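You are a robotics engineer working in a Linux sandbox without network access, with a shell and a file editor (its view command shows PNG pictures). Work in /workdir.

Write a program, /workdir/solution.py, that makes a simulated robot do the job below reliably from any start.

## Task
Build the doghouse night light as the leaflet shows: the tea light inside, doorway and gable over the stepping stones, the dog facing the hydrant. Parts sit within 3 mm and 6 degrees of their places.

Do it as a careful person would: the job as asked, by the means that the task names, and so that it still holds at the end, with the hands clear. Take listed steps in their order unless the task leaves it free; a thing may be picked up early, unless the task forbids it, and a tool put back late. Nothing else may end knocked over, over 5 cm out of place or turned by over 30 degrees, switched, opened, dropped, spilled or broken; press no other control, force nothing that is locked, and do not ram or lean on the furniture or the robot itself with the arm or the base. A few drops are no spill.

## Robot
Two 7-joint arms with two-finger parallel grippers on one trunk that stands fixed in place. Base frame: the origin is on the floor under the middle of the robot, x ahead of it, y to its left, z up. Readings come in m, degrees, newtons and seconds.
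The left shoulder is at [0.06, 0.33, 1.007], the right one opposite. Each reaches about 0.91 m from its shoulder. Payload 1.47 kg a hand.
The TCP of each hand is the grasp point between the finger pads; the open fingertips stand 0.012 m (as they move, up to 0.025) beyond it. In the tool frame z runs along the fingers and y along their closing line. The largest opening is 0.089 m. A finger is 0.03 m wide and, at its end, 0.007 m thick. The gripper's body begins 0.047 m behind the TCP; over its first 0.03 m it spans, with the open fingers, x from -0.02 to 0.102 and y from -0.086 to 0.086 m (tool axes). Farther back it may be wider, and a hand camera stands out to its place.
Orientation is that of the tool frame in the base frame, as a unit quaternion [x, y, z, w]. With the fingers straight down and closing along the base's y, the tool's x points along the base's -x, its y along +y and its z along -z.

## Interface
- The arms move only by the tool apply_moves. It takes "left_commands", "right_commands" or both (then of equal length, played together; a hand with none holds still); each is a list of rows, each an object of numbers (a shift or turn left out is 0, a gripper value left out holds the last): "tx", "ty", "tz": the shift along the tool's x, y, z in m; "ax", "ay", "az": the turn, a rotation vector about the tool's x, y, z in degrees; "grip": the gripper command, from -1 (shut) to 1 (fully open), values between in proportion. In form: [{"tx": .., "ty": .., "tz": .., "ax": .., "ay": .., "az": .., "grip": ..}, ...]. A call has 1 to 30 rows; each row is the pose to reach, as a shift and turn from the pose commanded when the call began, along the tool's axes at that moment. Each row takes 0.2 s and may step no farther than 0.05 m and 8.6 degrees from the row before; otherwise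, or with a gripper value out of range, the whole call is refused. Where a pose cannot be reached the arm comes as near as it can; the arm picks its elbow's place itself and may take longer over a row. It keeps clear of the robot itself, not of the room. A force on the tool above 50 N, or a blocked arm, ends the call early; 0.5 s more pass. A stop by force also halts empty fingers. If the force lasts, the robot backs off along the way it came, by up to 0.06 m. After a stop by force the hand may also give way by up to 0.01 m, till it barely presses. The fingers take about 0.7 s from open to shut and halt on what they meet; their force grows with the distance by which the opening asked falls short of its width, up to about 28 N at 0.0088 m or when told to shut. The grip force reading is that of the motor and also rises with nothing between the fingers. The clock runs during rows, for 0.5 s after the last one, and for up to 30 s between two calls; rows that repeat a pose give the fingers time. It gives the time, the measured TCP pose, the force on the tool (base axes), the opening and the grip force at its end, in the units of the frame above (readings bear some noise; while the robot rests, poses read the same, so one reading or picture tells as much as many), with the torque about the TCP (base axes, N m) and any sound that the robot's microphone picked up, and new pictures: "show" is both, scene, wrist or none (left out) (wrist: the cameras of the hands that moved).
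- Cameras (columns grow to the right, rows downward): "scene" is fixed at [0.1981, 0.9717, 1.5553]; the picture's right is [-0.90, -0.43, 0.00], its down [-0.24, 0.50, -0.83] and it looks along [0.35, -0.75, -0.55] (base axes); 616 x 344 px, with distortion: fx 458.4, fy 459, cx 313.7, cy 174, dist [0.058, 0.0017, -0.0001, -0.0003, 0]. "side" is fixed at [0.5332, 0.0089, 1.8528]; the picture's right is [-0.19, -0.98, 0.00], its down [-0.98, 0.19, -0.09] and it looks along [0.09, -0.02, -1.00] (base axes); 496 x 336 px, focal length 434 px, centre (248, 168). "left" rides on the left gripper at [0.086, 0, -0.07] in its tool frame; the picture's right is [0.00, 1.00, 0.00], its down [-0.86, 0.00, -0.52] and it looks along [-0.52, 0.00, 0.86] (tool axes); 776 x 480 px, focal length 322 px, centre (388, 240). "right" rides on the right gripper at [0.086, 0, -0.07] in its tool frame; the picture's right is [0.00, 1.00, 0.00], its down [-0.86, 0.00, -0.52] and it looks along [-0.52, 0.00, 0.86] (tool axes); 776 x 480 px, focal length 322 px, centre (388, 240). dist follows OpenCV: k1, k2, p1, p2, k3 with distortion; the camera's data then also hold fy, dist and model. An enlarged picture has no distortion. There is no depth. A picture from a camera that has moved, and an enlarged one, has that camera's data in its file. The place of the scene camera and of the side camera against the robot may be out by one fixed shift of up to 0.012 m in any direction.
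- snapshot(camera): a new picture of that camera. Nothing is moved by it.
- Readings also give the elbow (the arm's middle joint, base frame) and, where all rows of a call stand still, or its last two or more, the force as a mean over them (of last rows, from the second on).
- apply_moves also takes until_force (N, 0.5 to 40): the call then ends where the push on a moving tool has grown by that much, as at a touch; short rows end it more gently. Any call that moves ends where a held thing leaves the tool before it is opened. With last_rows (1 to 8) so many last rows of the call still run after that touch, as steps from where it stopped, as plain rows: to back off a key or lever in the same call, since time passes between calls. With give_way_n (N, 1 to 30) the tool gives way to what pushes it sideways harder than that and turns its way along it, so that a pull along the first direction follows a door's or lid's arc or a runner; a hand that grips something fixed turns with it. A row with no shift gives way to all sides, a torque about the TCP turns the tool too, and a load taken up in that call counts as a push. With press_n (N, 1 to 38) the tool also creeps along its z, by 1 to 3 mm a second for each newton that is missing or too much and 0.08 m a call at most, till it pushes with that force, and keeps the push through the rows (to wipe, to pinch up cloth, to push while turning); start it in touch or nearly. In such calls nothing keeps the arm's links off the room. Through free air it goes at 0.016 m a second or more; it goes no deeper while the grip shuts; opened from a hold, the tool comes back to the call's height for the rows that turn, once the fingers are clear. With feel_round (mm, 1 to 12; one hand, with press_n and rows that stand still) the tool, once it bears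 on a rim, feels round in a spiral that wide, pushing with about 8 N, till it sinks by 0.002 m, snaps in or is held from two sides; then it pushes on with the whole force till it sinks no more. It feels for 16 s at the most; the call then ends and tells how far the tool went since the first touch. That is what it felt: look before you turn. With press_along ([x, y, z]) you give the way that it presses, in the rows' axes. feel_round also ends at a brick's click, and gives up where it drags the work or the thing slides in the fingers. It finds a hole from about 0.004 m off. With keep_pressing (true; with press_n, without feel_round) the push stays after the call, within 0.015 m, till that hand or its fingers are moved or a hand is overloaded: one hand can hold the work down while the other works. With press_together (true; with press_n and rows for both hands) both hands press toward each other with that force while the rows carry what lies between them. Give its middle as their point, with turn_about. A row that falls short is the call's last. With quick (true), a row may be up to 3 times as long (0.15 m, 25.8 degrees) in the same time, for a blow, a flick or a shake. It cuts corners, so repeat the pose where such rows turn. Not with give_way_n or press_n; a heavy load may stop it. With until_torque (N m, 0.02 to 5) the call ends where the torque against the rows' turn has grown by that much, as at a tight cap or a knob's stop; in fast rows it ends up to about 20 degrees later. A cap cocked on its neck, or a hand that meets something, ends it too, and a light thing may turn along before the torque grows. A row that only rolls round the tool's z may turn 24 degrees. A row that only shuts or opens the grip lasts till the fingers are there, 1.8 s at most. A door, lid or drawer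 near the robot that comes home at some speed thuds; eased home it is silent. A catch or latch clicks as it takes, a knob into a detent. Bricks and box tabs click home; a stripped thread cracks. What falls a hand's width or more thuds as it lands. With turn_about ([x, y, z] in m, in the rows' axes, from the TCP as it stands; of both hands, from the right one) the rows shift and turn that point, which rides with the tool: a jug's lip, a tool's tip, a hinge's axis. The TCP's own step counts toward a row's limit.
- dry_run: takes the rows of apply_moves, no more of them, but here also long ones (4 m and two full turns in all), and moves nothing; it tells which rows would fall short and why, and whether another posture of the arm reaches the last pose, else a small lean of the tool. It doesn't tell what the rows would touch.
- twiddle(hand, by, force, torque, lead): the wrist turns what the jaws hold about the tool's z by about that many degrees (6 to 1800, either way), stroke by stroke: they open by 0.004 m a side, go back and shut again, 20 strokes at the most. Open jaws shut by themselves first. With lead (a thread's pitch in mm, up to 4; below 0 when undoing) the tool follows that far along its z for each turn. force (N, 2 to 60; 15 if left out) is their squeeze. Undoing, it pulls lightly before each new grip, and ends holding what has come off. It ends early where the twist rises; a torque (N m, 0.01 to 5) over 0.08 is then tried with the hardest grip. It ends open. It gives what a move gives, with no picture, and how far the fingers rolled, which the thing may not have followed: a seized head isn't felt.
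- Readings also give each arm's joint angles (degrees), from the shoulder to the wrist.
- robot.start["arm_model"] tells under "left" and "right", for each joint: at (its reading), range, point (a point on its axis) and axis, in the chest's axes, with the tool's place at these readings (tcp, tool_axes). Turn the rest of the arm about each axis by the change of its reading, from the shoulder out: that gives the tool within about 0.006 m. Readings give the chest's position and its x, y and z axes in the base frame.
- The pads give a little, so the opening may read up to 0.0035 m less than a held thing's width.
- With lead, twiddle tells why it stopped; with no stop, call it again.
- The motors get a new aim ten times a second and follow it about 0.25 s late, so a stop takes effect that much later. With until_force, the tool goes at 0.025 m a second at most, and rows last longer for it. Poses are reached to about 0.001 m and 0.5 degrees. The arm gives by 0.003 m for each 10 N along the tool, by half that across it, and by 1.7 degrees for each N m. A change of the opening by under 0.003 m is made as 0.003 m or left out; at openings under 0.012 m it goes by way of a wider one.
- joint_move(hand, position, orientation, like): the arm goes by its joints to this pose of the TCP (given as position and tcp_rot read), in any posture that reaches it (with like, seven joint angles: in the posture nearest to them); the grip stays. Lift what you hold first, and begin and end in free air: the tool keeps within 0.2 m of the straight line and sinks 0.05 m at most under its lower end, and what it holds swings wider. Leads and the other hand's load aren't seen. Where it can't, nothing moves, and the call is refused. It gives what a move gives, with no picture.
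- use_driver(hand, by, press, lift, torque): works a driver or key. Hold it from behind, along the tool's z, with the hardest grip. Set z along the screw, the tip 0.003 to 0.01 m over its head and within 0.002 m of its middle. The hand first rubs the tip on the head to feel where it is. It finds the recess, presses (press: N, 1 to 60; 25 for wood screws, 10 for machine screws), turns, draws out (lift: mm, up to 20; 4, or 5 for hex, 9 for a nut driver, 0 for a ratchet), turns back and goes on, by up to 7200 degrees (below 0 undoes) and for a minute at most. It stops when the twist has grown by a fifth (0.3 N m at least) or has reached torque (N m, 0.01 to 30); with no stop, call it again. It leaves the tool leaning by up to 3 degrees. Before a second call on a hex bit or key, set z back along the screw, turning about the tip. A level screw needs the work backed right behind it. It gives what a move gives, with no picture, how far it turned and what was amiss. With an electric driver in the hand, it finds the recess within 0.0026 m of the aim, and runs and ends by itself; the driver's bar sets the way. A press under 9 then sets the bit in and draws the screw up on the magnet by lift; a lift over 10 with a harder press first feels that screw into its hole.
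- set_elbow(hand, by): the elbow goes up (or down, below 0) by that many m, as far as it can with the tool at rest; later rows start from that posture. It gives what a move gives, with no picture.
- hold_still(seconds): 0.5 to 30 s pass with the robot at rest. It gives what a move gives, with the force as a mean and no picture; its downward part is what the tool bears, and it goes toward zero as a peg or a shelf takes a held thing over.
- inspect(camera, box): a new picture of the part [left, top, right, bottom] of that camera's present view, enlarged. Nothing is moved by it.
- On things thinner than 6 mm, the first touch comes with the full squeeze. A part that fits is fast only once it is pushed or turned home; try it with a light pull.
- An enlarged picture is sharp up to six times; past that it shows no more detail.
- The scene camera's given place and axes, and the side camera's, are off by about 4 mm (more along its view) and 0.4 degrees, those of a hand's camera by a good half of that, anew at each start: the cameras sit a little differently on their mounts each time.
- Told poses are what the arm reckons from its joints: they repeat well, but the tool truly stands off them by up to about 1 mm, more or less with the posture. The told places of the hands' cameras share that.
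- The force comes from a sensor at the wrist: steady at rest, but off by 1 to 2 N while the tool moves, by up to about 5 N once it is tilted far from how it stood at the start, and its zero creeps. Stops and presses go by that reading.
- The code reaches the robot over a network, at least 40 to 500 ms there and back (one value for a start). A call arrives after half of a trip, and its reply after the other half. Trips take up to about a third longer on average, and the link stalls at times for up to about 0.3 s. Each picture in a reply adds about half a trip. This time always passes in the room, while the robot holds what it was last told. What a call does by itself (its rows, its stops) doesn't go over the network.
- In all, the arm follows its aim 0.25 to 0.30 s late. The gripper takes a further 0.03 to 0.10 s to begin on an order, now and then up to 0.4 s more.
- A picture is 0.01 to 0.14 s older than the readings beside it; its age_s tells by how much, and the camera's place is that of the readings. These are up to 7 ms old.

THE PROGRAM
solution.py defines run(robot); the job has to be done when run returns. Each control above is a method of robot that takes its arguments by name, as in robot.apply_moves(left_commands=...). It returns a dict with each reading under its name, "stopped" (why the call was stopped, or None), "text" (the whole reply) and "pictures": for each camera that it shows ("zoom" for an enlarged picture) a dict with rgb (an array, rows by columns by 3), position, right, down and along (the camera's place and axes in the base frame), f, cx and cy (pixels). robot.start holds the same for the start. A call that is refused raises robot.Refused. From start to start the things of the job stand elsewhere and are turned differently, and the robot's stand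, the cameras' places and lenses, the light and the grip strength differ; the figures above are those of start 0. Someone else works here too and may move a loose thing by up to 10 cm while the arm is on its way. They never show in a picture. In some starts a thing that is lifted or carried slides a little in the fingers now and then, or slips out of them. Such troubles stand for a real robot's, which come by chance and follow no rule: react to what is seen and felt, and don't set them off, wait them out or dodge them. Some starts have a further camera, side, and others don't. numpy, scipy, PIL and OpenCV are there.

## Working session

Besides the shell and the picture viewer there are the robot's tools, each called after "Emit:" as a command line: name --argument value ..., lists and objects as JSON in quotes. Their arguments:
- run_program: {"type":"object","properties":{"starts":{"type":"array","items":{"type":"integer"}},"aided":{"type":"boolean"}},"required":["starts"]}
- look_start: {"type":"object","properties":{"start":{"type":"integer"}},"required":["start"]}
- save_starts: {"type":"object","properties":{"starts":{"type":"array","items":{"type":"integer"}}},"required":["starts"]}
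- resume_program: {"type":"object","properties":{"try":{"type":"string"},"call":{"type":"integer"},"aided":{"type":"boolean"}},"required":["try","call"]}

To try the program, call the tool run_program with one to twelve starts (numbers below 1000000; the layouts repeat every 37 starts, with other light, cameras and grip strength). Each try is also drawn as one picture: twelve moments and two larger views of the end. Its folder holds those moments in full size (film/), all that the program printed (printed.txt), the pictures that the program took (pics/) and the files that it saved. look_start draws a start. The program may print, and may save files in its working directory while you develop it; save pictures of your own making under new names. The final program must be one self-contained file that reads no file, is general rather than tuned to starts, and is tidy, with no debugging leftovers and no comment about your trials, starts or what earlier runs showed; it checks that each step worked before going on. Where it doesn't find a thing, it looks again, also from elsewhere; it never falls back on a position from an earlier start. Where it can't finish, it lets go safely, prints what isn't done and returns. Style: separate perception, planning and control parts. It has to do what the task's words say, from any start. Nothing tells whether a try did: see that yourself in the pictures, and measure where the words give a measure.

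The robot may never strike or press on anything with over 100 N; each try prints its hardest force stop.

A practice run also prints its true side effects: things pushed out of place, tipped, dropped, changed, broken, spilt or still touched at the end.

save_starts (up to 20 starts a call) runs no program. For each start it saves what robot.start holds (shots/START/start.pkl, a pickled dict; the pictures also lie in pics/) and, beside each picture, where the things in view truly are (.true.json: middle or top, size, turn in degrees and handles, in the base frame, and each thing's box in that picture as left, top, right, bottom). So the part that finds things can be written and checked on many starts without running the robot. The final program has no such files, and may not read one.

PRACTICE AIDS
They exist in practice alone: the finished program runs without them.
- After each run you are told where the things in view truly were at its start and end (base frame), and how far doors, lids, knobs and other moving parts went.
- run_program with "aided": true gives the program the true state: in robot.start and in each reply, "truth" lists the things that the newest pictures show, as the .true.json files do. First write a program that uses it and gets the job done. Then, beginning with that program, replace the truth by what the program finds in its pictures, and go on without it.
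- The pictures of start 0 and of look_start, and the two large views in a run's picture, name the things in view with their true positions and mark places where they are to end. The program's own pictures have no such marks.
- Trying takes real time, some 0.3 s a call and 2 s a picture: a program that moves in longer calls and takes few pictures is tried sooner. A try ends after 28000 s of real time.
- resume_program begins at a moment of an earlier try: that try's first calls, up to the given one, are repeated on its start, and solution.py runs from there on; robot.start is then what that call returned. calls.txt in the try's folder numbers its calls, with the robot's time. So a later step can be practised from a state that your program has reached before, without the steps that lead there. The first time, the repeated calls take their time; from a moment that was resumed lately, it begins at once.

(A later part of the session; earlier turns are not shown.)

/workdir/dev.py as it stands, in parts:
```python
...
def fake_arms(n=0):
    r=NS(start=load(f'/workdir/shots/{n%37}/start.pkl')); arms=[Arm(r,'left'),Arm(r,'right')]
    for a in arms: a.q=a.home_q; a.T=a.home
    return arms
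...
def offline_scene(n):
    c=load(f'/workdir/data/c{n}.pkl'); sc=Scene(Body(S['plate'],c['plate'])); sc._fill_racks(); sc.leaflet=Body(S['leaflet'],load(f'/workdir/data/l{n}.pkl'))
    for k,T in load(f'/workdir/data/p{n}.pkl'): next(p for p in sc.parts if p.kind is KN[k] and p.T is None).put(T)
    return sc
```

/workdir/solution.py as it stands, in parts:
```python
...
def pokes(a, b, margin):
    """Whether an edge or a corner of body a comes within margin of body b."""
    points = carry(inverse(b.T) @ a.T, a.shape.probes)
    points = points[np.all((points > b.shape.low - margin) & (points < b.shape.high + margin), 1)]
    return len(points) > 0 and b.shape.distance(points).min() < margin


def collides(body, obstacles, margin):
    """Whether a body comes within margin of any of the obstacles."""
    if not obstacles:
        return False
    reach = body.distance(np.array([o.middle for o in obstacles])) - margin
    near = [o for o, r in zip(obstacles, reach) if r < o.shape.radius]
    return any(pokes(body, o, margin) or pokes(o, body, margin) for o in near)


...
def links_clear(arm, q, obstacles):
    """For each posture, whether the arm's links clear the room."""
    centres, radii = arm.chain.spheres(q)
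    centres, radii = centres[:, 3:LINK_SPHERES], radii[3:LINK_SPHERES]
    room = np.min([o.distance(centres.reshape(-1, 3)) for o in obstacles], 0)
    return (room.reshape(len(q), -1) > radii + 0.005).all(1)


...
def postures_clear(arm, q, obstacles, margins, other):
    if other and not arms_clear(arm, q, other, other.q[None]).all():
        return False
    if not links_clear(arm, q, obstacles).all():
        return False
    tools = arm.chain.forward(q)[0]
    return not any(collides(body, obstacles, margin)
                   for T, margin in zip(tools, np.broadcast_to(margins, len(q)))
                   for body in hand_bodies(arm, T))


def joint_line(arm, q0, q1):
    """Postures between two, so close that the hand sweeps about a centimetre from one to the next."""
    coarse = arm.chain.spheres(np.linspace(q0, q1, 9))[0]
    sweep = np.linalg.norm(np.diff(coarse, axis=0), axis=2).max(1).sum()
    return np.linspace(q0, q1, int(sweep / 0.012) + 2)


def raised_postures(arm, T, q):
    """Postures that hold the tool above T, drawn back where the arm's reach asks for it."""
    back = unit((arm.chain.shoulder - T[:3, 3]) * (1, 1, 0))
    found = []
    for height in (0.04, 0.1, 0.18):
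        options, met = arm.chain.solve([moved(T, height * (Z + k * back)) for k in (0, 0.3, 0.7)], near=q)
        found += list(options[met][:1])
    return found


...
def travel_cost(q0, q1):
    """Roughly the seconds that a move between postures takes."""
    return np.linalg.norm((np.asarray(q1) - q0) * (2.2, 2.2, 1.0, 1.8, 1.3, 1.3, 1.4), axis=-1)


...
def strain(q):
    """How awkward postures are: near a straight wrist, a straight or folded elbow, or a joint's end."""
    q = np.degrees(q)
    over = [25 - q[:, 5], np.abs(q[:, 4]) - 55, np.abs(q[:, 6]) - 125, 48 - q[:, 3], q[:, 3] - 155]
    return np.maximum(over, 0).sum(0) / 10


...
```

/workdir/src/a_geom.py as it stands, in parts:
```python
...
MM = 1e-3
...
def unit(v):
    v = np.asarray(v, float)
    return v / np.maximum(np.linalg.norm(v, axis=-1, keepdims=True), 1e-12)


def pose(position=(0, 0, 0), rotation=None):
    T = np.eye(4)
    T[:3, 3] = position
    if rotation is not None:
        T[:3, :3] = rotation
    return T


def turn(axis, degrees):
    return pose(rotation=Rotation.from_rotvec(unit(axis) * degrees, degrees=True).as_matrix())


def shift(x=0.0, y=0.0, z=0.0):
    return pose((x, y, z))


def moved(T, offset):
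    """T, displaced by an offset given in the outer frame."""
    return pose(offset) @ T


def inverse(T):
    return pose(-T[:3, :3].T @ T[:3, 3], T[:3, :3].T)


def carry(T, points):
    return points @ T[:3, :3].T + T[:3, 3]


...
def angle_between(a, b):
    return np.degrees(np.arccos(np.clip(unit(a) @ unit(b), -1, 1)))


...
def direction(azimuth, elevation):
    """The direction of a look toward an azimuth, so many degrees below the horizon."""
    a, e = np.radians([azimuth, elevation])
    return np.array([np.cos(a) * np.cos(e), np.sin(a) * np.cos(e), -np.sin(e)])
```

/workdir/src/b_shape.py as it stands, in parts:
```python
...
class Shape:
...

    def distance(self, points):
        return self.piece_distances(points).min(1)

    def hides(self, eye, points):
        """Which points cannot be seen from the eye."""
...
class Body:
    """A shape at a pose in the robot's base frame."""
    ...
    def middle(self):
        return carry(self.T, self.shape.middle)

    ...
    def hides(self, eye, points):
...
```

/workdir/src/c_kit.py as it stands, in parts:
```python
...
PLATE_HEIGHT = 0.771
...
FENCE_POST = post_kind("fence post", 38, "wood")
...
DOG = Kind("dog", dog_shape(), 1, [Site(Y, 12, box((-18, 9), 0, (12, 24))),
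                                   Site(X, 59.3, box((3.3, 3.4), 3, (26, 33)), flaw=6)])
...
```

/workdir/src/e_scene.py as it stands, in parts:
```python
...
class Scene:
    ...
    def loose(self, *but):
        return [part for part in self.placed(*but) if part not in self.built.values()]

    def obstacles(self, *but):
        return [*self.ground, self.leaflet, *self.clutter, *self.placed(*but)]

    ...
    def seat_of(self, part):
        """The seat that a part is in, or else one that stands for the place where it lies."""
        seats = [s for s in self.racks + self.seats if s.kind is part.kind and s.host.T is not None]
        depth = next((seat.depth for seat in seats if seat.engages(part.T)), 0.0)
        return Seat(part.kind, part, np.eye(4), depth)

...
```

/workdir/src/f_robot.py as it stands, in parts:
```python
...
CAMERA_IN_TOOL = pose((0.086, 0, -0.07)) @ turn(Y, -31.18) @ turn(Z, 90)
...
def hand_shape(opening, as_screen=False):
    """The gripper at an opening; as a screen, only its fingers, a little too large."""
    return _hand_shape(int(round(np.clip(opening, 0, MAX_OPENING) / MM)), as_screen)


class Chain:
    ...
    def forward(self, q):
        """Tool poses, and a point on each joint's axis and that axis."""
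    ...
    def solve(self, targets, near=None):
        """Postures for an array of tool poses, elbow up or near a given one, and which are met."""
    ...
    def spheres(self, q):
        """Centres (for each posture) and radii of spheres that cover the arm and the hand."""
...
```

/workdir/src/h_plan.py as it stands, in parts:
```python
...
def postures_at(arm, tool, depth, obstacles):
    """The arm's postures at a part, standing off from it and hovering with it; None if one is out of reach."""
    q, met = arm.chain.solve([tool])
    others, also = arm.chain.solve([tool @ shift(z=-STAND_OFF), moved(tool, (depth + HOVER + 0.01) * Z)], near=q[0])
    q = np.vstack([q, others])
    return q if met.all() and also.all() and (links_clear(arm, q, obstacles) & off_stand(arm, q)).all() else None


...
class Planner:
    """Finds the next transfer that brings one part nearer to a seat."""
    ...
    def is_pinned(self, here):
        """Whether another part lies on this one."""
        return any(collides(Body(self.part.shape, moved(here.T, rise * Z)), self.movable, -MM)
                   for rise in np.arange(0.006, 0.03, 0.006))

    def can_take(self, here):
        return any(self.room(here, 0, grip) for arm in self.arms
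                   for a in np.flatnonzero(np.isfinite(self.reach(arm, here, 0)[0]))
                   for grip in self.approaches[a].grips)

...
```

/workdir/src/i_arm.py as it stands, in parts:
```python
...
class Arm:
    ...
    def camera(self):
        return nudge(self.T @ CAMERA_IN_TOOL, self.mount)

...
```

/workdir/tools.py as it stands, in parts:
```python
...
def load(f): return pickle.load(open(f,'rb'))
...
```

```bash
cd /workdir; cat src/i_arm.py; cat tmp/collect.py; cat dev.py; cat tmp/t4.py
```

```text
# ======================================================================
# Control: one arm with its gripper and its camera
# ======================================================================

PICTURE_SIZE = np.array([776, 480])
ROW_KEYS = ("tx", "ty", "tz", "ax", "ay", "az")


class Trouble(Exception):
    """A step did not work out; the job may still go on in another way."""


class Arm:
    def __init__(self, robot, side):
        self.robot, self.side = robot, side
        chest = pose(robot.start["chest position"], np.array(robot.start["chest axes"]).T)
        self.chain = Chain(robot.start["arm_model"][side], chest)
        self.focal = robot.start["pictures"][side]["f"]
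        self.home = pose(self.chain.shoulder + (0.40, 0, 0.03)) @ turn(X, 180) @ turn(Y, 15)
        self.home_q = self.chain.solve([self.home])[0][0]
        self.mount = np.zeros(6)
        self.load = self.grasp = None
        self.note(robot.start)

    def note(self, reply):
        self.T = pose(reply[f"{self.side}_position"],
                      Rotation.from_quat(reply[f"{self.side}_tcp_rot"]).as_matrix())
        self.q = np.radians(reply[f"{self.side}_joint angles"])
        self.opening = reply[f"{self.side}_grip_width"]
        self.force = np.array(reply[f"{self.side}_ft_force"])
        if self.load:
            self.load.T = self.T @ self.grasp
        return reply

    def command(self, rows, **options):
        """Plays rows; tells why they were stopped, if they were."""
        return self.note(self.robot.apply_moves(**{f"{self.side}_commands": rows}, **options))["stopped"]

    def follow(self, poses, **options):
        """Moves the tool through poses, one to a row, in as few calls as the limits allow."""
        poses, reached = list(poses), self.T
        while poses:
            rows, last = [], np.zeros(6)
            lag = inverse(reached)
            while poses and len(rows) < 30:
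                twist = twist_between(np.eye(4), lag @ poses[0])
                if rows and np.linalg.norm(twist[3:] - last[3:]) > np.radians(8.5):
                    break
                rows.append(dict(zip(ROW_KEYS, map(float, np.r_[twist[:3], np.degrees(twist[3:])]))))
                last, reached = twist, poses.pop(0)
            stopped = self.command(rows, **options)
            if stopped:
                return stopped
            if gap(self.T, reached)[0] > 0.015:
                return "the arm fell short"
        return None

    def line(self, goal, step=0.02, **options):
        """Moves the tool straight to a pose, at most `step` metres a row."""
        twist = twist_between(self.T, goal)
        distance, angle = gap(self.T, goal)
        n = int(max(distance / step, angle / 6)) + 1
        return self.follow([nudge(self.T, twist * (k + 1) / n) for k in range(n)], **options)

    def sweep(self, postures, goal):
        """Moves the tool along a planned path, starting and ending gently."""
        tools = np.concatenate([[self.T], self.chain.forward(postures[:-1])[0], [goal]])
        steps = np.array([twist_between(a, b) for a, b in zip(tools, tools[1:])])
        rows = np.maximum(np.linalg.norm(steps[:, :3], axis=1) / 0.042,
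                          np.linalg.norm(steps[:, 3:], axis=1) / np.radians(7.5)) + 1e-6
        passed = np.r_[0, np.cumsum(rows)]
        speeds = np.ones(int(passed[-1]) + 3)
        speeds[[0, -1]], speeds[[1, -2]] = 0.25, 0.75
        poses = []
        for at in np.cumsum(speeds) / speeds.sum() * passed[-1]:
            i = min(np.searchsorted(passed, at, "right") - 1, len(steps) - 1)
            poses.append(nudge(tools[i], steps[i] * (at - passed[i]) / rows[i]))
        return self.follow(poses)

    def settle(self, goal, within=0.2 * MM):
        """Takes out what the arm lags behind a pose."""
        for _ in range(3):
            distance, angle = gap(self.T, goal)
            if distance < within and angle < 0.3:
                break
            self.line(goal)

    def unfold(self):
        """Goes home by its joints, which puts the elbow up; tells whether it could."""
        try:
            self.note(self.robot.joint_move(
                hand=self.side, position=self.home[:3, 3].tolist(), like=np.degrees(self.home_q).tolist(),
                orientation=Rotation.from_matrix(self.home[:3, :3]).as_quat().tolist()))
        except self.robot.Refused:
            return False
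        return True

    def open_to(self, opening):
        self.command([{"grip": float(np.clip(2 * opening / 0.0888 - 1, -1, 1))}])

    def shut(self):
        self.command([{"grip": -1.0}])

    @property
    def camera(self):
        return nudge(self.T @ CAMERA_IN_TOOL, self.mount)

    def picture(self, window=None):
        """A view of all that the camera sees, or an enlarged one of a window of it."""
        if window is None:
            picture = self.robot.snapshot(camera=self.side)["pictures"][self.side]
        else:
            picture = self.robot.inspect(camera=self.side, box=[int(v) for v in window])["pictures"]["zoom"]
        axes = np.column_stack([picture[key] for key in ("right", "down", "along")])
        told = pose(picture["position"], Rotation.from_matrix(axes).as_matrix())
        fingers = Body(hand_shape(self.opening, as_screen=True), self.T)
        return View(picture, nudge(told, self.mount), self.side, [fingers])

    def close_up(self, points):
        """An enlarged view that holds these points."""
        local = carry(inverse(self.camera), np.asarray(points))
        pixels = PICTURE_SIZE / 2 + self.focal * local[:, :2] / np.maximum(local[:, 2:], 0.02)
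        pixels = np.clip(pixels, 0, PICTURE_SIZE)
        half = PICTURE_SIZE / 2 * np.clip(np.max((np.ptp(pixels, axis=0) + 8) / PICTURE_SIZE), 1 / 6, 1)
        middle = np.clip((pixels.min(0) + pixels.max(0)) / 2, half, PICTURE_SIZE - half)
        return self.picture(np.r_[middle - half, middle + half])
import pickle,time
np.set_printoptions(precision=3,suppress=True,linewidth=150)
def find_plate(view,shape):
    rgb=view.rgb.astype(np.float32)+8
    green=((rgb[...,1]>1.12*rgb[...,0])&(rgb[...,1]>1.4*rgb[...,2])).astype(np.uint8)
    contours=cv2.findContours(cv2.morphologyEx(green,cv2.MORPH_OPEN,np.ones((3,3))),cv2.RETR_EXTERNAL,cv2.CHAIN_APPROX_NONE)[0]
    best=None
    for c in sorted(contours,key=cv2.contourArea)[-2:]:
        P=view.lands(c[:,0].astype(float),0.765)
        (x,y),(w,h),a=cv2.minAreaRect((P[:,:2]*1000).astype(np.float32))
        if max(w,h)<150: continue
        a=a+(90 if w>h else 0)
        for k in(0,180):
            b=Body(shape,shift(x*MM,y*MM,.769)@turn(Z,a+k)@shift(-shape.middle[0],-shape.middle[1],0))
            Fit([view],{b:slack(.01,(.3,.3,4))}).run((8,6,4,3,2,1.5))
            s=edge_support([view],b,tolerance=1.2*MM)
            if best is None or s[0]>best[0]: best=(s[0],b)
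    return best
def grid(xr,yr,z,n=7): return np.array([(x,y,z) for x in np.linspace(*xr,n) for y in np.linspace(*yr,n)])
def run(robot):
    L,R=Arm(robot,'left'),Arm(robot,'right'); oth={L:R,R:L}; log=[]
    for a in sorted((L,R),key=lambda a:abs(a.T[1,3])): a.unfold()
    obs=[Body(Shape([(box((330,1300),900,(700,850)),'wood')],spacing=50),np.eye(4)),Body(Shape([(box((780,1300),500,(700,1020)),'wood')],spacing=50),np.eye(4))]
    occ=obs[1:]
    def look(a,P,d,els,prev):
        t=time.time(); eyes,merit=vantages(P,d,els,[v.eye for v in prev],occ); n=0
        for T,q in viewpoints(a,P,eyes,merit):
            n+=1
            if not postures_clear(a,q[None],obs,0.02,oth[a]): continue
            path=plan_path(a,T,q,obs,oth[a])
            if path is None: continue
            t=time.time()-t; st=a.sweep(path,T); log.append((a.side,n,round(t,2),st,np.round(gap(a.T,T),4),np.degrees(q).round(),np.degrees(a.q).round())); return a.close_up(P)
    def home(a):
        path=plan_path(a,a.home,a.home_q,obs,oth[a]); a.sweep(path,a.home)
    out=[]
    def keep(v,a): out.append(dict(rgb=cv2.imencode('.png',v.rgb)[1],f=v.f,cx=v.centre[0]+.5,cy=v.centre[1]+.5,T=v.T,side=a.side,tool=a.T,opening=a.opening,q=a.q,oq=oth[a].q))
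    v=look(L,grid((.48,.74),(-.22,.25),.77),.45,(60,75),[]); keep(v,L)
    s,plate=find_plate(v,plate_shape()); K=plate.T
    obs[:]=[Body(Shape([(box((-240,700),900,(-60,75)),'wood')],spacing=50),K),Body(leaflet_shape(),K@shift(.15,-.03,-.0285))]
    occ[:]=[Body(leaflet_shape(),K@shift(.2,-.03,-.0285))]+[Body(wall_shape(),K@shift(x,y,-.016)@turn(Z,90)) for x,y in((.09,.15),(.09,.245),(.09,.34),(.005,.15))]+[Body(post_shape(68,'bark'),K@shift(.095,y,-.0025)) for y in(-.195,-.245,-.295,-.345)]
    for a,areas in((L,(((-.2,.22),(.1,.46),3),((-.2,.16),(-.16,.14),2))),(R,(((-.2,.22),(-.38,-.04),4),((-.2,.22),(-.56,-.26),3)))):
        for xr,yr,n in areas:
            prev=[]
            for k in range(n):
                v=look(a,carry(K,grid(xr,yr,-.005)),.4,(50,62,74,86) if k else (74,86),prev)
                if v is None: print('no view'); continue
                prev.append(v); keep(v,a)
        if a is L: home(a)
    pickle.dump(dict(views=out,K=K),open('survey.pkl','wb'))
    open('log.txt','w').write('\n'.join(' '.join(map(str,l)) for l in log))
exec(open('/workdir/tools.py').read())
import time,json,glob,os
for _f in ('e_find','e_scene','f_robot','g_motion','h_plan','i_arm'): exec(open(f'/workdir/src/{_f}.py').read())
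def survey_views(n):
    d=load(f'/workdir/data/s{n}.pkl'); vs=[]
    for v in d['views']:
        pic=dict(v,rgb=cv2.imdecode(v['rgb'],1))
        w=View(pic,v['T'],v['side'],[Body(hand_shape(v['opening'],True),v['tool'])]); w.rec=v; vs.append(w)
    return vs,d['K']
def truth(n):
    out=[]
    for f in glob.glob(f'/workdir/shots/{n%37}/pics/*.true.json'):
        j=json.load(open(f)); j=j if isinstance(j,list) else j['things']
        for t in j:
            if not any(t['name']==o['name'] and np.allclose(t['centre'],o['centre']) for o in out): out.append(t)
    return out
S=dict(plate=plate_shape(),tray=tray_shape(),post=post_shape(68,'bark'),wall=wall_shape(),door=doorway_shape(),fence=fence_shape(),bone=bone_shape())
def calibrated(n):
    vs,K=survey_views(n); c=load(f'/workdir/data/c{n}.pkl')
    for v,T in zip(vs,c['cams']): v.T=v.told=T
    return vs,Body(S['plate'],c['plate']),Body(S['tray'],c['tray']),[Body(S[k],T) for k,T in c['parts']]
S.update(fpost=post_shape(38,'wood'),roof=roof_shape(),dog=dog_shape(),tea=tea_light_shape(),hydrant=hydrant_shape(),tree=tree_shape(),leaflet=leaflet_shape())
STARTS=sorted(int(os.path.basename(f)[1:-4]) for f in glob.glob('/workdir/data/s*.pkl'))

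from types import SimpleNamespace as NS
def fake_arms(n=0):
    r=NS(start=load(f'/workdir/shots/{n%37}/start.pkl')); arms=[Arm(r,'left'),Arm(r,'right')]
    for a in arms: a.q=a.home_q; a.T=a.home
    return arms
KN=dict(roof=ROOF,tea=TEA_LIGHT,tree=TREE,hydrant=HYDRANT,dog=DOG,fpost=FENCE_POST)
def offline_scene(n):
    c=load(f'/workdir/data/c{n}.pkl'); sc=Scene(Body(S['plate'],c['plate'])); sc._fill_racks(); sc.leaflet=Body(S['leaflet'],load(f'/workdir/data/l{n}.pkl'))
    for k,T in load(f'/workdir/data/p{n}.pkl'): next(p for p in sc.parts if p.kind is KN[k] and p.T is None).put(T)
    return sc
exec(open('/workdir/dev.py').read())
import sys
for n in [int(a) for a in sys.argv[1:]]:
    sc=offline_scene(n); arms=fake_arms(n); txt=f'{n}: '; t0=time.time()
    for seat in sc.seats:
        for k in range(5):
            t=time.time(); tr=next_transfer(sc,arms,[p for p in sc.loose() if p.kind is seat.kind],seat); t=time.time()-t
            if tr is None: txt+=f' ***{seat.kind.name} NONE {t:.0f}s***'; p=next(p for p in sc.loose() if p.kind is seat.kind); p.T=seat.T; sc.built[seat]=p; break
            a=angle_between((tr.part.T@tr.grip.tool)[:3,2],-Z); tr.part.put(tr.seat.T@tr.symmetry); b=angle_between((tr.seat.T@tr.symmetry@tr.grip.tool)[:3,2],-Z)
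            txt+=f" {tr.part.kind.name.split()[0][:4]}{'' if tr.seat is seat else '>RACK' if tr.seat.depth else '>MAT'}:{tr.arm.side[0]}{tr.cost:.0f}"+(f'/{a:.0f}' if a>3 or b>3 else '')+(f'/{b:.0f}' if abs(a-b)>3 else '')+(f'({t:.0f}s)' if t>2 else '')
            if tr.seat is seat: sc.built[seat]=tr.part; break
    print(txt,f'{time.time()-t0:.0f}s',flush=True)
```

View /workdir/start0/pics/000_scene.png

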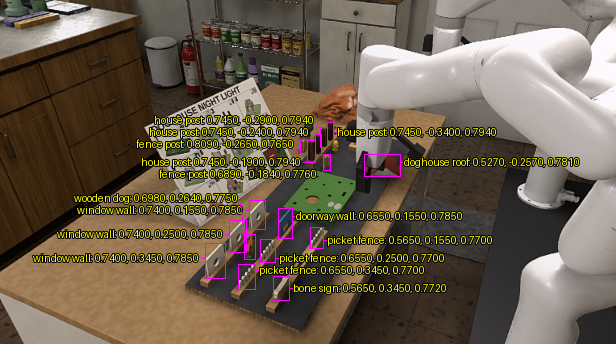

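```bash
cd /workdir; cat tools.py; ls runs | tail -5; d=runs/$(ls -t runs | head -1); ls $d $d/pics | head -50; head -20 $d/calls.txt | cut -c1-200; cat $d/printed.txt | head; df -h /workdir | tail -1; du -sh runs; cat tmp/all.sh; grep -rh "stopped" runs/*/printed.txt | head; free -g
```

```text
exec(open('/workdir/src/a_geom.py').read())
import pickle
np.set_printoptions(precision=4,suppress=True,linewidth=170)
def load(f): return pickle.load(open(f,'rb'))
def proj(pic,P):
    d=np.asarray(P,float)-pic['position']; z=d@pic['along']
    return np.stack([pic['cx']+pic['f']*(d@pic['right'])/z, pic['cy']+pic['f']*(d@pic['down'])/z],-1)
def rect(pic,T,o,u,v,ur,vr,s,grid=10,gamma=1.0,label=''):
    # plane through o (mm, frame T) with axes u (right), v (up); ranges in mm; s px/mm
    a=np.arange(ur[0],ur[1],1/s); b=np.arange(vr[1],vr[0],-1/s); A,B=np.meshgrid(a,b)
    P=carry(T,(np.array(o)+A[...,None]*np.array(u)+B[...,None]*np.array(v))*MM); q=(proj(pic,P)-0.5).astype(np.float32)
    im=cv2.remap(pic['rgb'][:,:,::-1].copy(),q[...,0],q[...,1],cv2.INTER_CUBIC)
    im=(255*(im/255.)**gamma).astype(np.uint8); ov=im.copy()
    for x in range(int(np.ceil(ur[0]/grid))*grid,int(ur[1]),grid):
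        c=int(round((x-ur[0])*s)); cv2.line(ov,(c,0),(c,im.shape[0]),(255,255,0),1); cv2.putText(im,str(x),(c+1,10),0,0.35,(0,255,255),1); cv2.putText(ov,str(x),(c+1,10),0,0.35,(0,255,255),1)
    for y in range(int(np.ceil(vr[0]/grid))*grid,int(vr[1]),grid):
        c=int(round((vr[1]-y)*s)); cv2.line(ov,(0,c),(im.shape[1],c),(255,255,0),1); cv2.putText(im,str(y),(0,c-1),0,0.35,(0,255,255),1); cv2.putText(ov,str(y),(0,c-1),0,0.35,(0,255,255),1)
    im=cv2.addWeighted(im,0.7,ov,0.3,0); cv2.putText(im,label,(25,28),0,0.5,(255,255,255),1); return im
def tile(rows,out):
    rs=[]
    for r in rows:
        h=max(i.shape[0] for i in r); rs.append(np.hstack([np.pad(i,((0,h-i.shape[0]),(0,4),(0,0))) for i in r]))
    w=max(r.shape[1] for r in rs); cv2.imwrite(out,np.vstack([np.pad(r,((0,4),(0,w-r.shape[1]),(0,0))) for r in rs]))
def ray(pic,u,v): return unit(pic['along']+pic['right']*(u-pic['cx'])/pic['f']+pic['down']*(v-pic['cy'])/pic['f'])
def hit(pic,u,v,z): r=ray(pic,u,v); return pic['position']+r*(z-pic['position'][2])/r[2]
for _f in ('b_shape','c_kit','d_fit'): exec(open(f'/workdir/src/{_f}.py').read())
def told(p):
    return pose(p['position'],Rotation.from_matrix(np.array([p['right'],p['down'],p['along']]).T).as_matrix())
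def mkview(f,mount=None,screens=()):
    p=load(f); T=told(p)
    if mount is not None: T=nudge(T,mount[p['side']])
    v=View(p,T,p['side'],screens); v.pic=p; return v
def aspic(v): return dict(rgb=v.rgb,f=v.f,cx=v.centre[0]+.5,cy=v.centre[1]+.5,position=v.eye,right=v.T[:3,0],down=v.T[:3,1],along=v.T[:3,2])
def draw(v,bodies,others=(),s=1,crop=None,flip=False,gamma=0.8):
    im=cv2.resize((255*(v.rgb[:,:,::-1]/255.)**gamma).astype(np.uint8),None,fx=s,fy=s,interpolation=cv2.INTER_CUBIC); allp=[]
    for b in bodies:
        e=outline(v,b,[o for o in [*bodies,*others] if o is not b],most=3000)
        if not len(e.point): continue
        p=(v.project(carry(b.T,e.point))[0]+.5)*s-.5; allp.append(p)
        for q,r in zip(p,e.is_rim): cv2.circle(im,(int(round(q[0]*16)),int(round(q[1]*16))),12,(0,255,0) if r else (255,255,0),-1,cv2.LINE_AA,4)
    if crop is not None and allp:
        p=allp[0]; a=np.maximum(p.min(0)-crop,0).astype(int); b=(p.max(0)+crop).astype(int); im=im[a[1]:b[1],a[0]:b[0]]
    return im[::-1,::-1].copy() if flip else im
def face_offsets(vs,body,others=(),reach=2.0,show=0.6):
    s=body.shape; n=len(s.planes); d=np.zeros(n)
    def pid(P,N): return np.argmin(np.abs(P@s.planes[:,:3].T+s.planes[:,3])*1000+5*(1-N@s.planes[:,:3].T),1)
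    rows=[]
    for v in vs:
        e=outline(v,body,others,most=3000)
        if len(e.point)<5: continue
        k=np.argmin(np.linalg.norm(e.point[:,None]-s.edge_point[None],axis=2)+(1-np.abs(e.along@s.edge_along.T)),1)
        px,dep,nr=edge_pixels(v,body.T,e); pm=v.f/np.median(dep); off,cl=nearest_edges(v,px,nr,max(1.5,reach*MM*pm))
        i1,i2=pid(s.edge_point[k],s.edge_n1[k]),pid(s.edge_point[k],s.edge_n2[k])
        for j in range(len(k)):
            if s.edge_is_mark[k[j]] or cl[j]<.3: continue
            A=np.linalg.pinv(np.array([s.edge_n1[k[j]],s.edge_n2[k[j]]])); r=np.zeros(n)
            for c,i in((0,i1[j]),(1,i2[j])): r[i]+=(v.project(carry(body.T,e.point[j]+A[:,c]*MM))[0]-px[j])@nr[j]
            rows.append(np.r_[r,off[j],cl[j]*e.weight[j]*1000]/np.r_[np.full(n+1,pm*MM),1])
    R=np.array(rows); J,y,w=R[:,:n],R[:,n],R[:,n+1]
    for sc in(2,1.5,1,.6,.4,.3,.3,.3):
        ww=w/(1+((y-J@d)/sc)**2)**2; H=(J.T*ww)@J+np.eye(n)*0.3; d=np.linalg.solve(H,(J.T*ww)@y)
    sd=np.sqrt(np.diag(np.linalg.inv(H))); own=np.searchsorted(s.first_plane,np.arange(n),'right')-1
    for p in range(len(s.first_plane)):
        print(' piece',p,'; '.join(f"{np.round(s.planes[i,:3],2).tolist()} {-s.planes[i,3]*1000:.1f}->{-s.planes[i,3]*1000+d[i]:.2f}" for i in np.flatnonzero((own==p)&(sd<show))).replace('0.0,','0,').replace('1.0','1').replace('0.0]','0]'))
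def tri(obs):
    A=np.zeros((3,3)); b=np.zeros(3)
    for v,u,w in obs:
        r=ray(aspic(v),u,w); Pm=np.eye(3)-np.outer(r,r); A+=Pm; b+=Pm@v.eye
    return np.linalg.solve(A,b)
012_start25
012_start28
012_start30
012_start31
012_start9
runs/012_start9:
calls.txt
film
film.png
log.txt
pics
printed.txt
solution.py
survey.pkl

runs/012_start9/pics:
000_left.json
000_left.png
000_right.json
000_right.png
000_scene.json
000_scene.png
000_side.json
000_side.png
005_zoom.json
005_zoom.png
008_zoom.json
008_zoom.png
010_zoom.json
010_zoom.png
013_zoom.json
013_zoom.png
015_zoom.json
015_zoom.png
018_zoom.json
018_zoom.png
022_zoom.json
022_zoom.png
025_zoom.json
025_zoom.png
028_zoom.json
028_zoom.png
030_zoom.json
030_zoom.png
033_zoom.json
033_zoom.png
035_zoom.json
035_zoom.png
038_zoom.json
038_zoom.png
1 3.6 s joint_move
2 7.8 s joint_move
3 10.6 s apply_moves
4 10.9 s inspect
5 15.6 s apply_moves
6 15.9 s inspect
7 19.5 s apply_moves
8 19.9 s inspect
9 25.5 s apply_moves
10 25.9 s inspect
11 29.5 s apply_moves
12 29.9 s inspect
13 32.9 s apply_moves
14 33.2 s inspect
15 37.9 s apply_moves
16 41.7 s apply_moves
17 42.1 s inspect
18 45.5 s apply_moves
19 45.8 s inspect
20 50.9 s apply_moves
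/dev/vda        252G  2.2G   79G   3% /
498M	runs
export OMP_NUM_THREADS=1 OPENBLAS_NUM_THREADS=1; (O=1 python3 tmp/t2.py 0 1 2 5 9 15 > tmp/o1.txt &  O=2 python3 tmp/t2.py 16 19 25 28 30 31 > tmp/o2.txt; wait); cat tmp/o1.txt tmp/o2.txt
dict_keys(['stopped', 'text', 'taken', 'truth', 'pictures'])
go [ 0.695  -0.24    0.8405] err mm [ 0.   0.  10.5] 0.32 [ 9.4 40.3 -1.9 78.7  1.5 61.3  7. ] stopped in row 1 (right hand): the force on the tool changed by as much as was asked; the commanded pose now lies on the row's line, as far along as the tool got 155.9 [-0.8, 0.1, -0.6]
go [0.69   0.2    0.8285] err mm [ 0.3  0.  11.6] 0.16 [ 13.6  41.3  -2.8  79.1   2.1  59.6 -79.5] stopped in row 1 (left hand): the force on the tool changed by as much as was asked; the commanded pose now lies on the row's line, as far along as the tool got 223.8 [0.0, 0.2, 0.1]
go [ 0.439 -0.09   0.95 ] err mm [-14.2  15.5 -37.2] 3.56 [ 31.9  20.4  18.1 100.   -6.   64.1   9.9] stopped in row 4 (left hand): the arm was blocked (hand on the other arm); the commanded pose is now the measured one 293.6 [-0.2, 0.6, -0.4]
go [0.5  0.1  0.98] err mm [ -73.3 -135.8  -48.8] 36.49 [ 32.8  16.4  16.7 102.  -11.6  69.   18.4] stopped in row 4 (right hand): the force on the tool passed its limit at 68 N (the readings are from after the stop) (hand on the other arm); the commanded pose is now the measured one 294.8 [-4.7, 3.7, 1.3]
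go [0.5  0.1  0.98] err mm [-36.7 -53.7 -28.3] 13.62 [ 22.7   9.9  17.8 107.2 -12.7  69.4 -35.9] stopped in row 7 (right hand): the force on the tool passed its limit at 62 N (the readings are from after the stop) (hand on the other arm); the commanded pose is now the measured one 296.9 [-7.4, 3.3, 1.9]
go [0.5  0.1  0.98] err mm [-54.  -69.2 -28.7] 72.91 [ 19.6   6.5  17.2 111.7   2.3  64.5 -29. ] stopped in row 6 (left hand): the force on the tool passed its limit at 57 N (the readings are from after the stop) (hand on the other arm); the commanded pose is now the measured one 298.7 [-5.9, -2.9, -1.2]
               total        used        free      shared  buff/cache   available
Mem:               3           0           3           0           0           3
Swap:              0           0           0
```

```bash
cd /workdir; cp -r src src_bak1; cat > src/g_motion.py <<'EOF'


# ======================================================================
# Planning: clearance, paths and viewpoints
# ======================================================================

LINK_SPHERES = 9
SAFE_HEIGHT = PLATE_HEIGHT + 50 * MM


def pokes(a, b, margin):
    """Whether an edge or a corner of body a comes within margin of body b."""
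    points = carry(inverse(b.T) @ a.T, a.shape.probes)
    points = points[np.all((points > b.shape.low - margin) & (points < b.shape.high + margin), 1)]
    return len(points) > 0 and b.shape.distance(points).min() < margin


def collides(body, obstacles, margin):
    """Whether a body comes within margin of any of the obstacles."""
    if not obstacles:
        return False
    reach = body.distance(np.array([o.middle for o in obstacles])) - margin
    near = [o for o, r in zip(obstacles, reach) if r < o.shape.radius]
    return any(pokes(body, o, margin) or pokes(o, body, margin) for o in near)


def arms_clear(arm, q, other, other_q, margin=0.025):
    """For each posture of an arm, whether it clears all these postures of the other arm."""
    centres, radii = arm.chain.spheres(q)
    theirs, their_radii = other.chain.spheres(other_q)
    apart = np.linalg.norm(centres[:, :, None, None] - theirs, axis=-1) - their_radii - radii[:, None, None]
    return apart.min((1, 2, 3)) > margin


def off_stand(arm, q):
    """For each posture, whether the hand clears the arm's own column and the robot's stand."""
    hand = arm.chain.spheres(q)[0][:, LINK_SPHERES - 1:]
    off_column = np.linalg.norm(hand[..., :2] - arm.chain.shoulder[:2], axis=-1).min(1) > 0.17
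    return off_column & ((hand[..., 0] > 0.27) | (hand[..., 2] > 0.88)).all(1)


def links_clear(arm, q, obstacles):
    """For each posture, whether the arm's links clear the room."""
    centres, radii = arm.chain.spheres(q)
    centres, radii = centres[:, 3:LINK_SPHERES], radii[3:LINK_SPHERES]
    room = np.min([o.distance(centres.reshape(-1, 3)) for o in obstacles], 0)
    return (room.reshape(len(q), -1) > radii + 0.005).all(1) & off_stand(arm, q)


def hand_clear(arm, T, obstacles, margin, floor=0.0):
    """Whether the hand and its load, with the tool at T, keep off the obstacles and above a height."""
    bodies = [Body(hand_shape(arm.opening), T)] + ([Body(arm.load.shape, T @ arm.grasp)] if arm.load else [])
    return not any(body.bottom < floor or collides(body, obstacles, margin) for body in bodies)


def joint_line(arm, q0, q1):
    """Postures between two, so close that the hand sweeps about a centimetre from one to the next."""
    coarse = arm.chain.spheres(np.linspace(q0, q1, 9))[0]
    sweep = np.linalg.norm(np.diff(coarse, axis=0), axis=2).max(1).sum()
    return np.linspace(q0, q1, int(sweep / 0.012) + 2)


def raised_postures(arm, T, q):
    """Postures that hold the tool above T, drawn back where the arm's reach asks for it."""
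    back = unit((arm.chain.shoulder - T[:3, 3]) * (1, 1, 0))
    found = []
    for height in (0.03, 0.06, 0.11, 0.19):
        options, met = arm.chain.solve([moved(T, height * (Z + k * back)) for k in (0, 0.3, 0.7)], near=q)
        found += list(options[met][:1])
    return found


def travel_cost(q0, q1):
    """Roughly the seconds that a move between postures takes."""
    return np.linalg.norm((np.asarray(q1) - q0) * (2.2, 2.2, 1.0, 1.8, 1.3, 1.3, 1.4), axis=-1)


def plan_path(arm, goal, goal_q, obstacles, other):
    """Postures from the present one to goal_q, or None. Away from its ends the hand keeps high and wide."""
    ups, downs = raised_postures(arm, arm.T, arm.q), raised_postures(arm, goal, goal_q)
    routes = [[arm.q, *up, *via, *down, goal_q] for via in ([], [arm.home_q])
              for up in [[]] + [[q] for q in ups] for down in [[]] + [[q] for q in downs]]
    routes.sort(key=lambda route: sum(travel_cost(a, b) + 0.2 for a, b in zip(route, route[1:])))
    ends = arm.chain.spheres(np.array([arm.q, goal_q]))[0][:, LINK_SPHERES:, :2]
    apart = min(0.025, 0.9 * max(m for m in np.arange(-0.1, 0.03, 0.005)
                                 if m < -0.09 or arms_clear(arm, arm.q[None], other, other.q[None], m)[0]))
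    legs = {}

    def is_clear(q):
        if not (arms_clear(arm, q, other, other.q[None], apart) & links_clear(arm, q, obstacles)).all():
            return False
        hand = arm.chain.spheres(q)[0][:, None, LINK_SPHERES:, :2]
        aside = np.linalg.norm(hand - ends, axis=3).max(2).min(1)
        margins = np.minimum(0.3 * aside - MM, 0.02)
        floors = SAFE_HEIGHT + np.minimum(aside - 0.11, 0)
        return all(hand_clear(arm, T, obstacles, margin, floor)
                   for T, margin, floor in zip(arm.chain.forward(q)[0], margins, floors))

    def leg(a, b):
        if (id(a), id(b)) not in legs:
            q = joint_line(arm, a, b)[1:]
            legs[id(a), id(b)] = q if is_clear(q) else None
        return legs[id(a), id(b)]

    for route in routes:
        if all(leg(a, b) is not None for a, b in zip(route, route[1:])):
            return np.vstack([leg(a, b) for a, b in zip(route, route[1:])])
    return None


def strain(q):
    """How awkward postures are: near a straight wrist, a straight or folded elbow, or a joint's end."""
    q = np.degrees(q)
    over = [25 - q[:, 5], np.abs(q[:, 4]) - 55, np.abs(q[:, 6]) - 125, 48 - q[:, 3], q[:, 3] - 155]
    return np.maximum(over, 0).sum(0) / 10


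@dataclass
class Outlook:
    """A wish for a picture: of these points, from about this far and steep, from another side than before."""
    points: np.ndarray
    distance: float
    elevations: tuple
    earlier_eyes: list = field(default_factory=list)

    def merits(self, eyes, occluders):
        """For each place of a camera: how many of the points it sees, and from how new a side."""
        target = self.points.mean(0)
        rays = unit(target - eyes)
        hidden = [np.any([body.hides(eye, self.points) for body in occluders], 0).mean() for eye in eyes]
        merit = (1 - np.array(hidden)) ** 1.5 + 0.01
        for eye in self.earlier_eyes:
            merit *= 1.01 - np.exp(-np.sum(np.cross(rays, unit(target - eye)) ** 2, 1) / 0.35)
        return merit

    def framing(self, cameras):
        """For each pose of a camera: the worth of its distance, and the share of points beside the fingers."""
        local = (self.points - cameras[:, None, :3, 3]) @ cameras[:, :3, :3]
        across, down = np.moveaxis(local[..., :2] / np.maximum(local[..., 2:], 1e-3), -1, 0)
        framed = ((np.abs(across) < 1.1) & (down > -0.7) & (down < 0.16)).mean(1)
        scale = np.linalg.norm(local.mean(1), axis=1) / self.distance
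        return np.interp(scale, (0.6, 0.8, 1.0, 1.25, 1.55, 2.2), (0, 0.9, 1.0, 0.88, 0.7, 0)) * framed ** 2

    def viewpoints(self, arms, occluders):
        """Arms, tool poses and postures from which the picture can be taken, best first."""
        target = self.points.mean(0)
        rays = np.array([direction(a, e) for e in self.elevations for a in range(0, 360, 20)])
        merit = self.merits(target - self.distance * rays, occluders)
        top = merit.max()
        right = unit(np.cross(rays, Z))
        upright = np.array([pose(target, np.column_stack([r, np.cross(a, r), a])) for r, a in zip(right, rays)])
        aims = np.array([shift(z=-scale * self.distance) @ turn(Z, roll) @ turn(X, -lift)
                         for scale in (0.8, 1.0, 1.25, 1.55) for roll in range(0, 360, 45) for lift in (4, 16, 27)])
        cameras = (upright[:, None] @ aims).reshape(-1, 4, 4)
        worth = np.repeat(merit, len(aims)) * self.framing(cameras) / top
        keep = np.argsort(-worth)[:3500]
        tools, options = cameras[keep] @ inverse(CAMERA_IN_TOOL), []
        for arm in arms:
            q, met = arm.chain.solve(tools)
            score = worth[keep] - 0.04 * (travel_cost(arm.q, q) + strain(q))
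            options += [(score[i], arm, tools[i], q[i]) for i in np.flatnonzero(met & (q[:, 5] > 0.1))]
            eye = arm.camera[None, :3, 3]
            if angle_between(target - eye[0], -Z) > 82 - max(self.elevations):
                stay = self.merits(eye, occluders) * self.framing(arm.camera[None]) / top
                options.append((stay[0] + 0.03, arm, arm.T, arm.q))
        return [option[1:] for option in sorted(options, key=lambda option: -option[0]) if option[0] > -0.1]
EOF
python3 - <<'EOF'
import re
p='/workdir/src/b_shape.py'; s=open(p).read()
s=s.replace('''    def distance(self, points):
        return self.shape.distance(carry(inverse(self.T), points))
''','''    @property
    def bottom(self):
        return (self.shape.corners @ self.T[2, :3]).min() + self.T[2, 3]

    def distance(self, points):
        return self.shape.distance(carry(inverse(self.T), points))
''')
open(p,'w').write(s)
p='/workdir/src/h_plan.py'; s=open(p).read()
s=s.replace("(links_clear(arm, q, obstacles) & off_stand(arm, q)).all()","links_clear(arm, q, obstacles).all()")
open(p,'w').write(s)
EOF
cat > tmp/t5.py <<'EOF'
exec(open('/workdir/dev.py').read())
for n,kind in ((15,FENCE_POST),(28,FENCE_POST),(30,DOG)):
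    sc=offline_scene(n); arms=fake_arms(n)
    for p in sc.loose():
        if p.kind is kind:
            print(n,kind.name,'kit',carry(inverse(sc.tray.T),p.middle)/MM,'base',p.middle,'z axis',p.T[:3,2],'x axis',p.T[:3,0])
            pl=Planner(sc,arms,p); here=sc.seat_of(p); print('  pinned',pl.is_pinned(here),'can_take',pl.can_take(here),[np.isfinite(pl.reach(a,here,0)[0]).sum() for a in arms], [o.kind.name for o in sc.near(p.middle,0.06,p)], 'leaflet',sc.leaflet.distance(p.middle[None]))
EOF
python3 tmp/t5.py
```

```text
15 fence post kit [ 165.9649 -261.0529   -5.6732] base [ 0.8153 -0.3058  0.7647] z axis [-0.0031 -0.0004  1.    ] x axis [-0.8344  0.5512 -0.0024]
  pinned False can_take True [np.int64(0), np.int64(16)] [] leaflet [0.0639]
15 fence post kit [196.2069 -61.4621 -21.7931] base [ 0.8458 -0.1062  0.7486] z axis [ 0.9924 -0.1232  0.0044] x axis [-0.0028  0.0137  0.9999]
  pinned False can_take False [np.int64(0), np.int64(0)] [] leaflet [0.0382]
28 fence post kit [ 175.2038 -115.1115   -5.7477] base [ 0.7751 -0.0599  0.7657] z axis [-0.007   0.0068  1.    ] x axis [-0.1198  0.9928 -0.0076]
  pinned False can_take True [np.int64(8), np.int64(8)] ['fence post'] leaflet [0.0569]
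28 fence post kit [ 171.3445 -198.72    -21.7331] base [ 0.7712 -0.1435  0.7496] z axis [0.3939 0.9191 0.0074] x axis [-0.9192  0.3939  0.0041]
  pinned False can_take False [np.int64(0), np.int64(0)] [] leaflet [0.0475]
30 dog kit [154.6479 330.0767  -3.8305] base [0.7545 0.4847 0.7667] z axis [0.6265 0.1585 0.7632] x axis [-0.7461 -0.1616  0.646 ]
  pinned False can_take False [np.int64(4), np.int64(0)] [] leaflet [0.1535]
```

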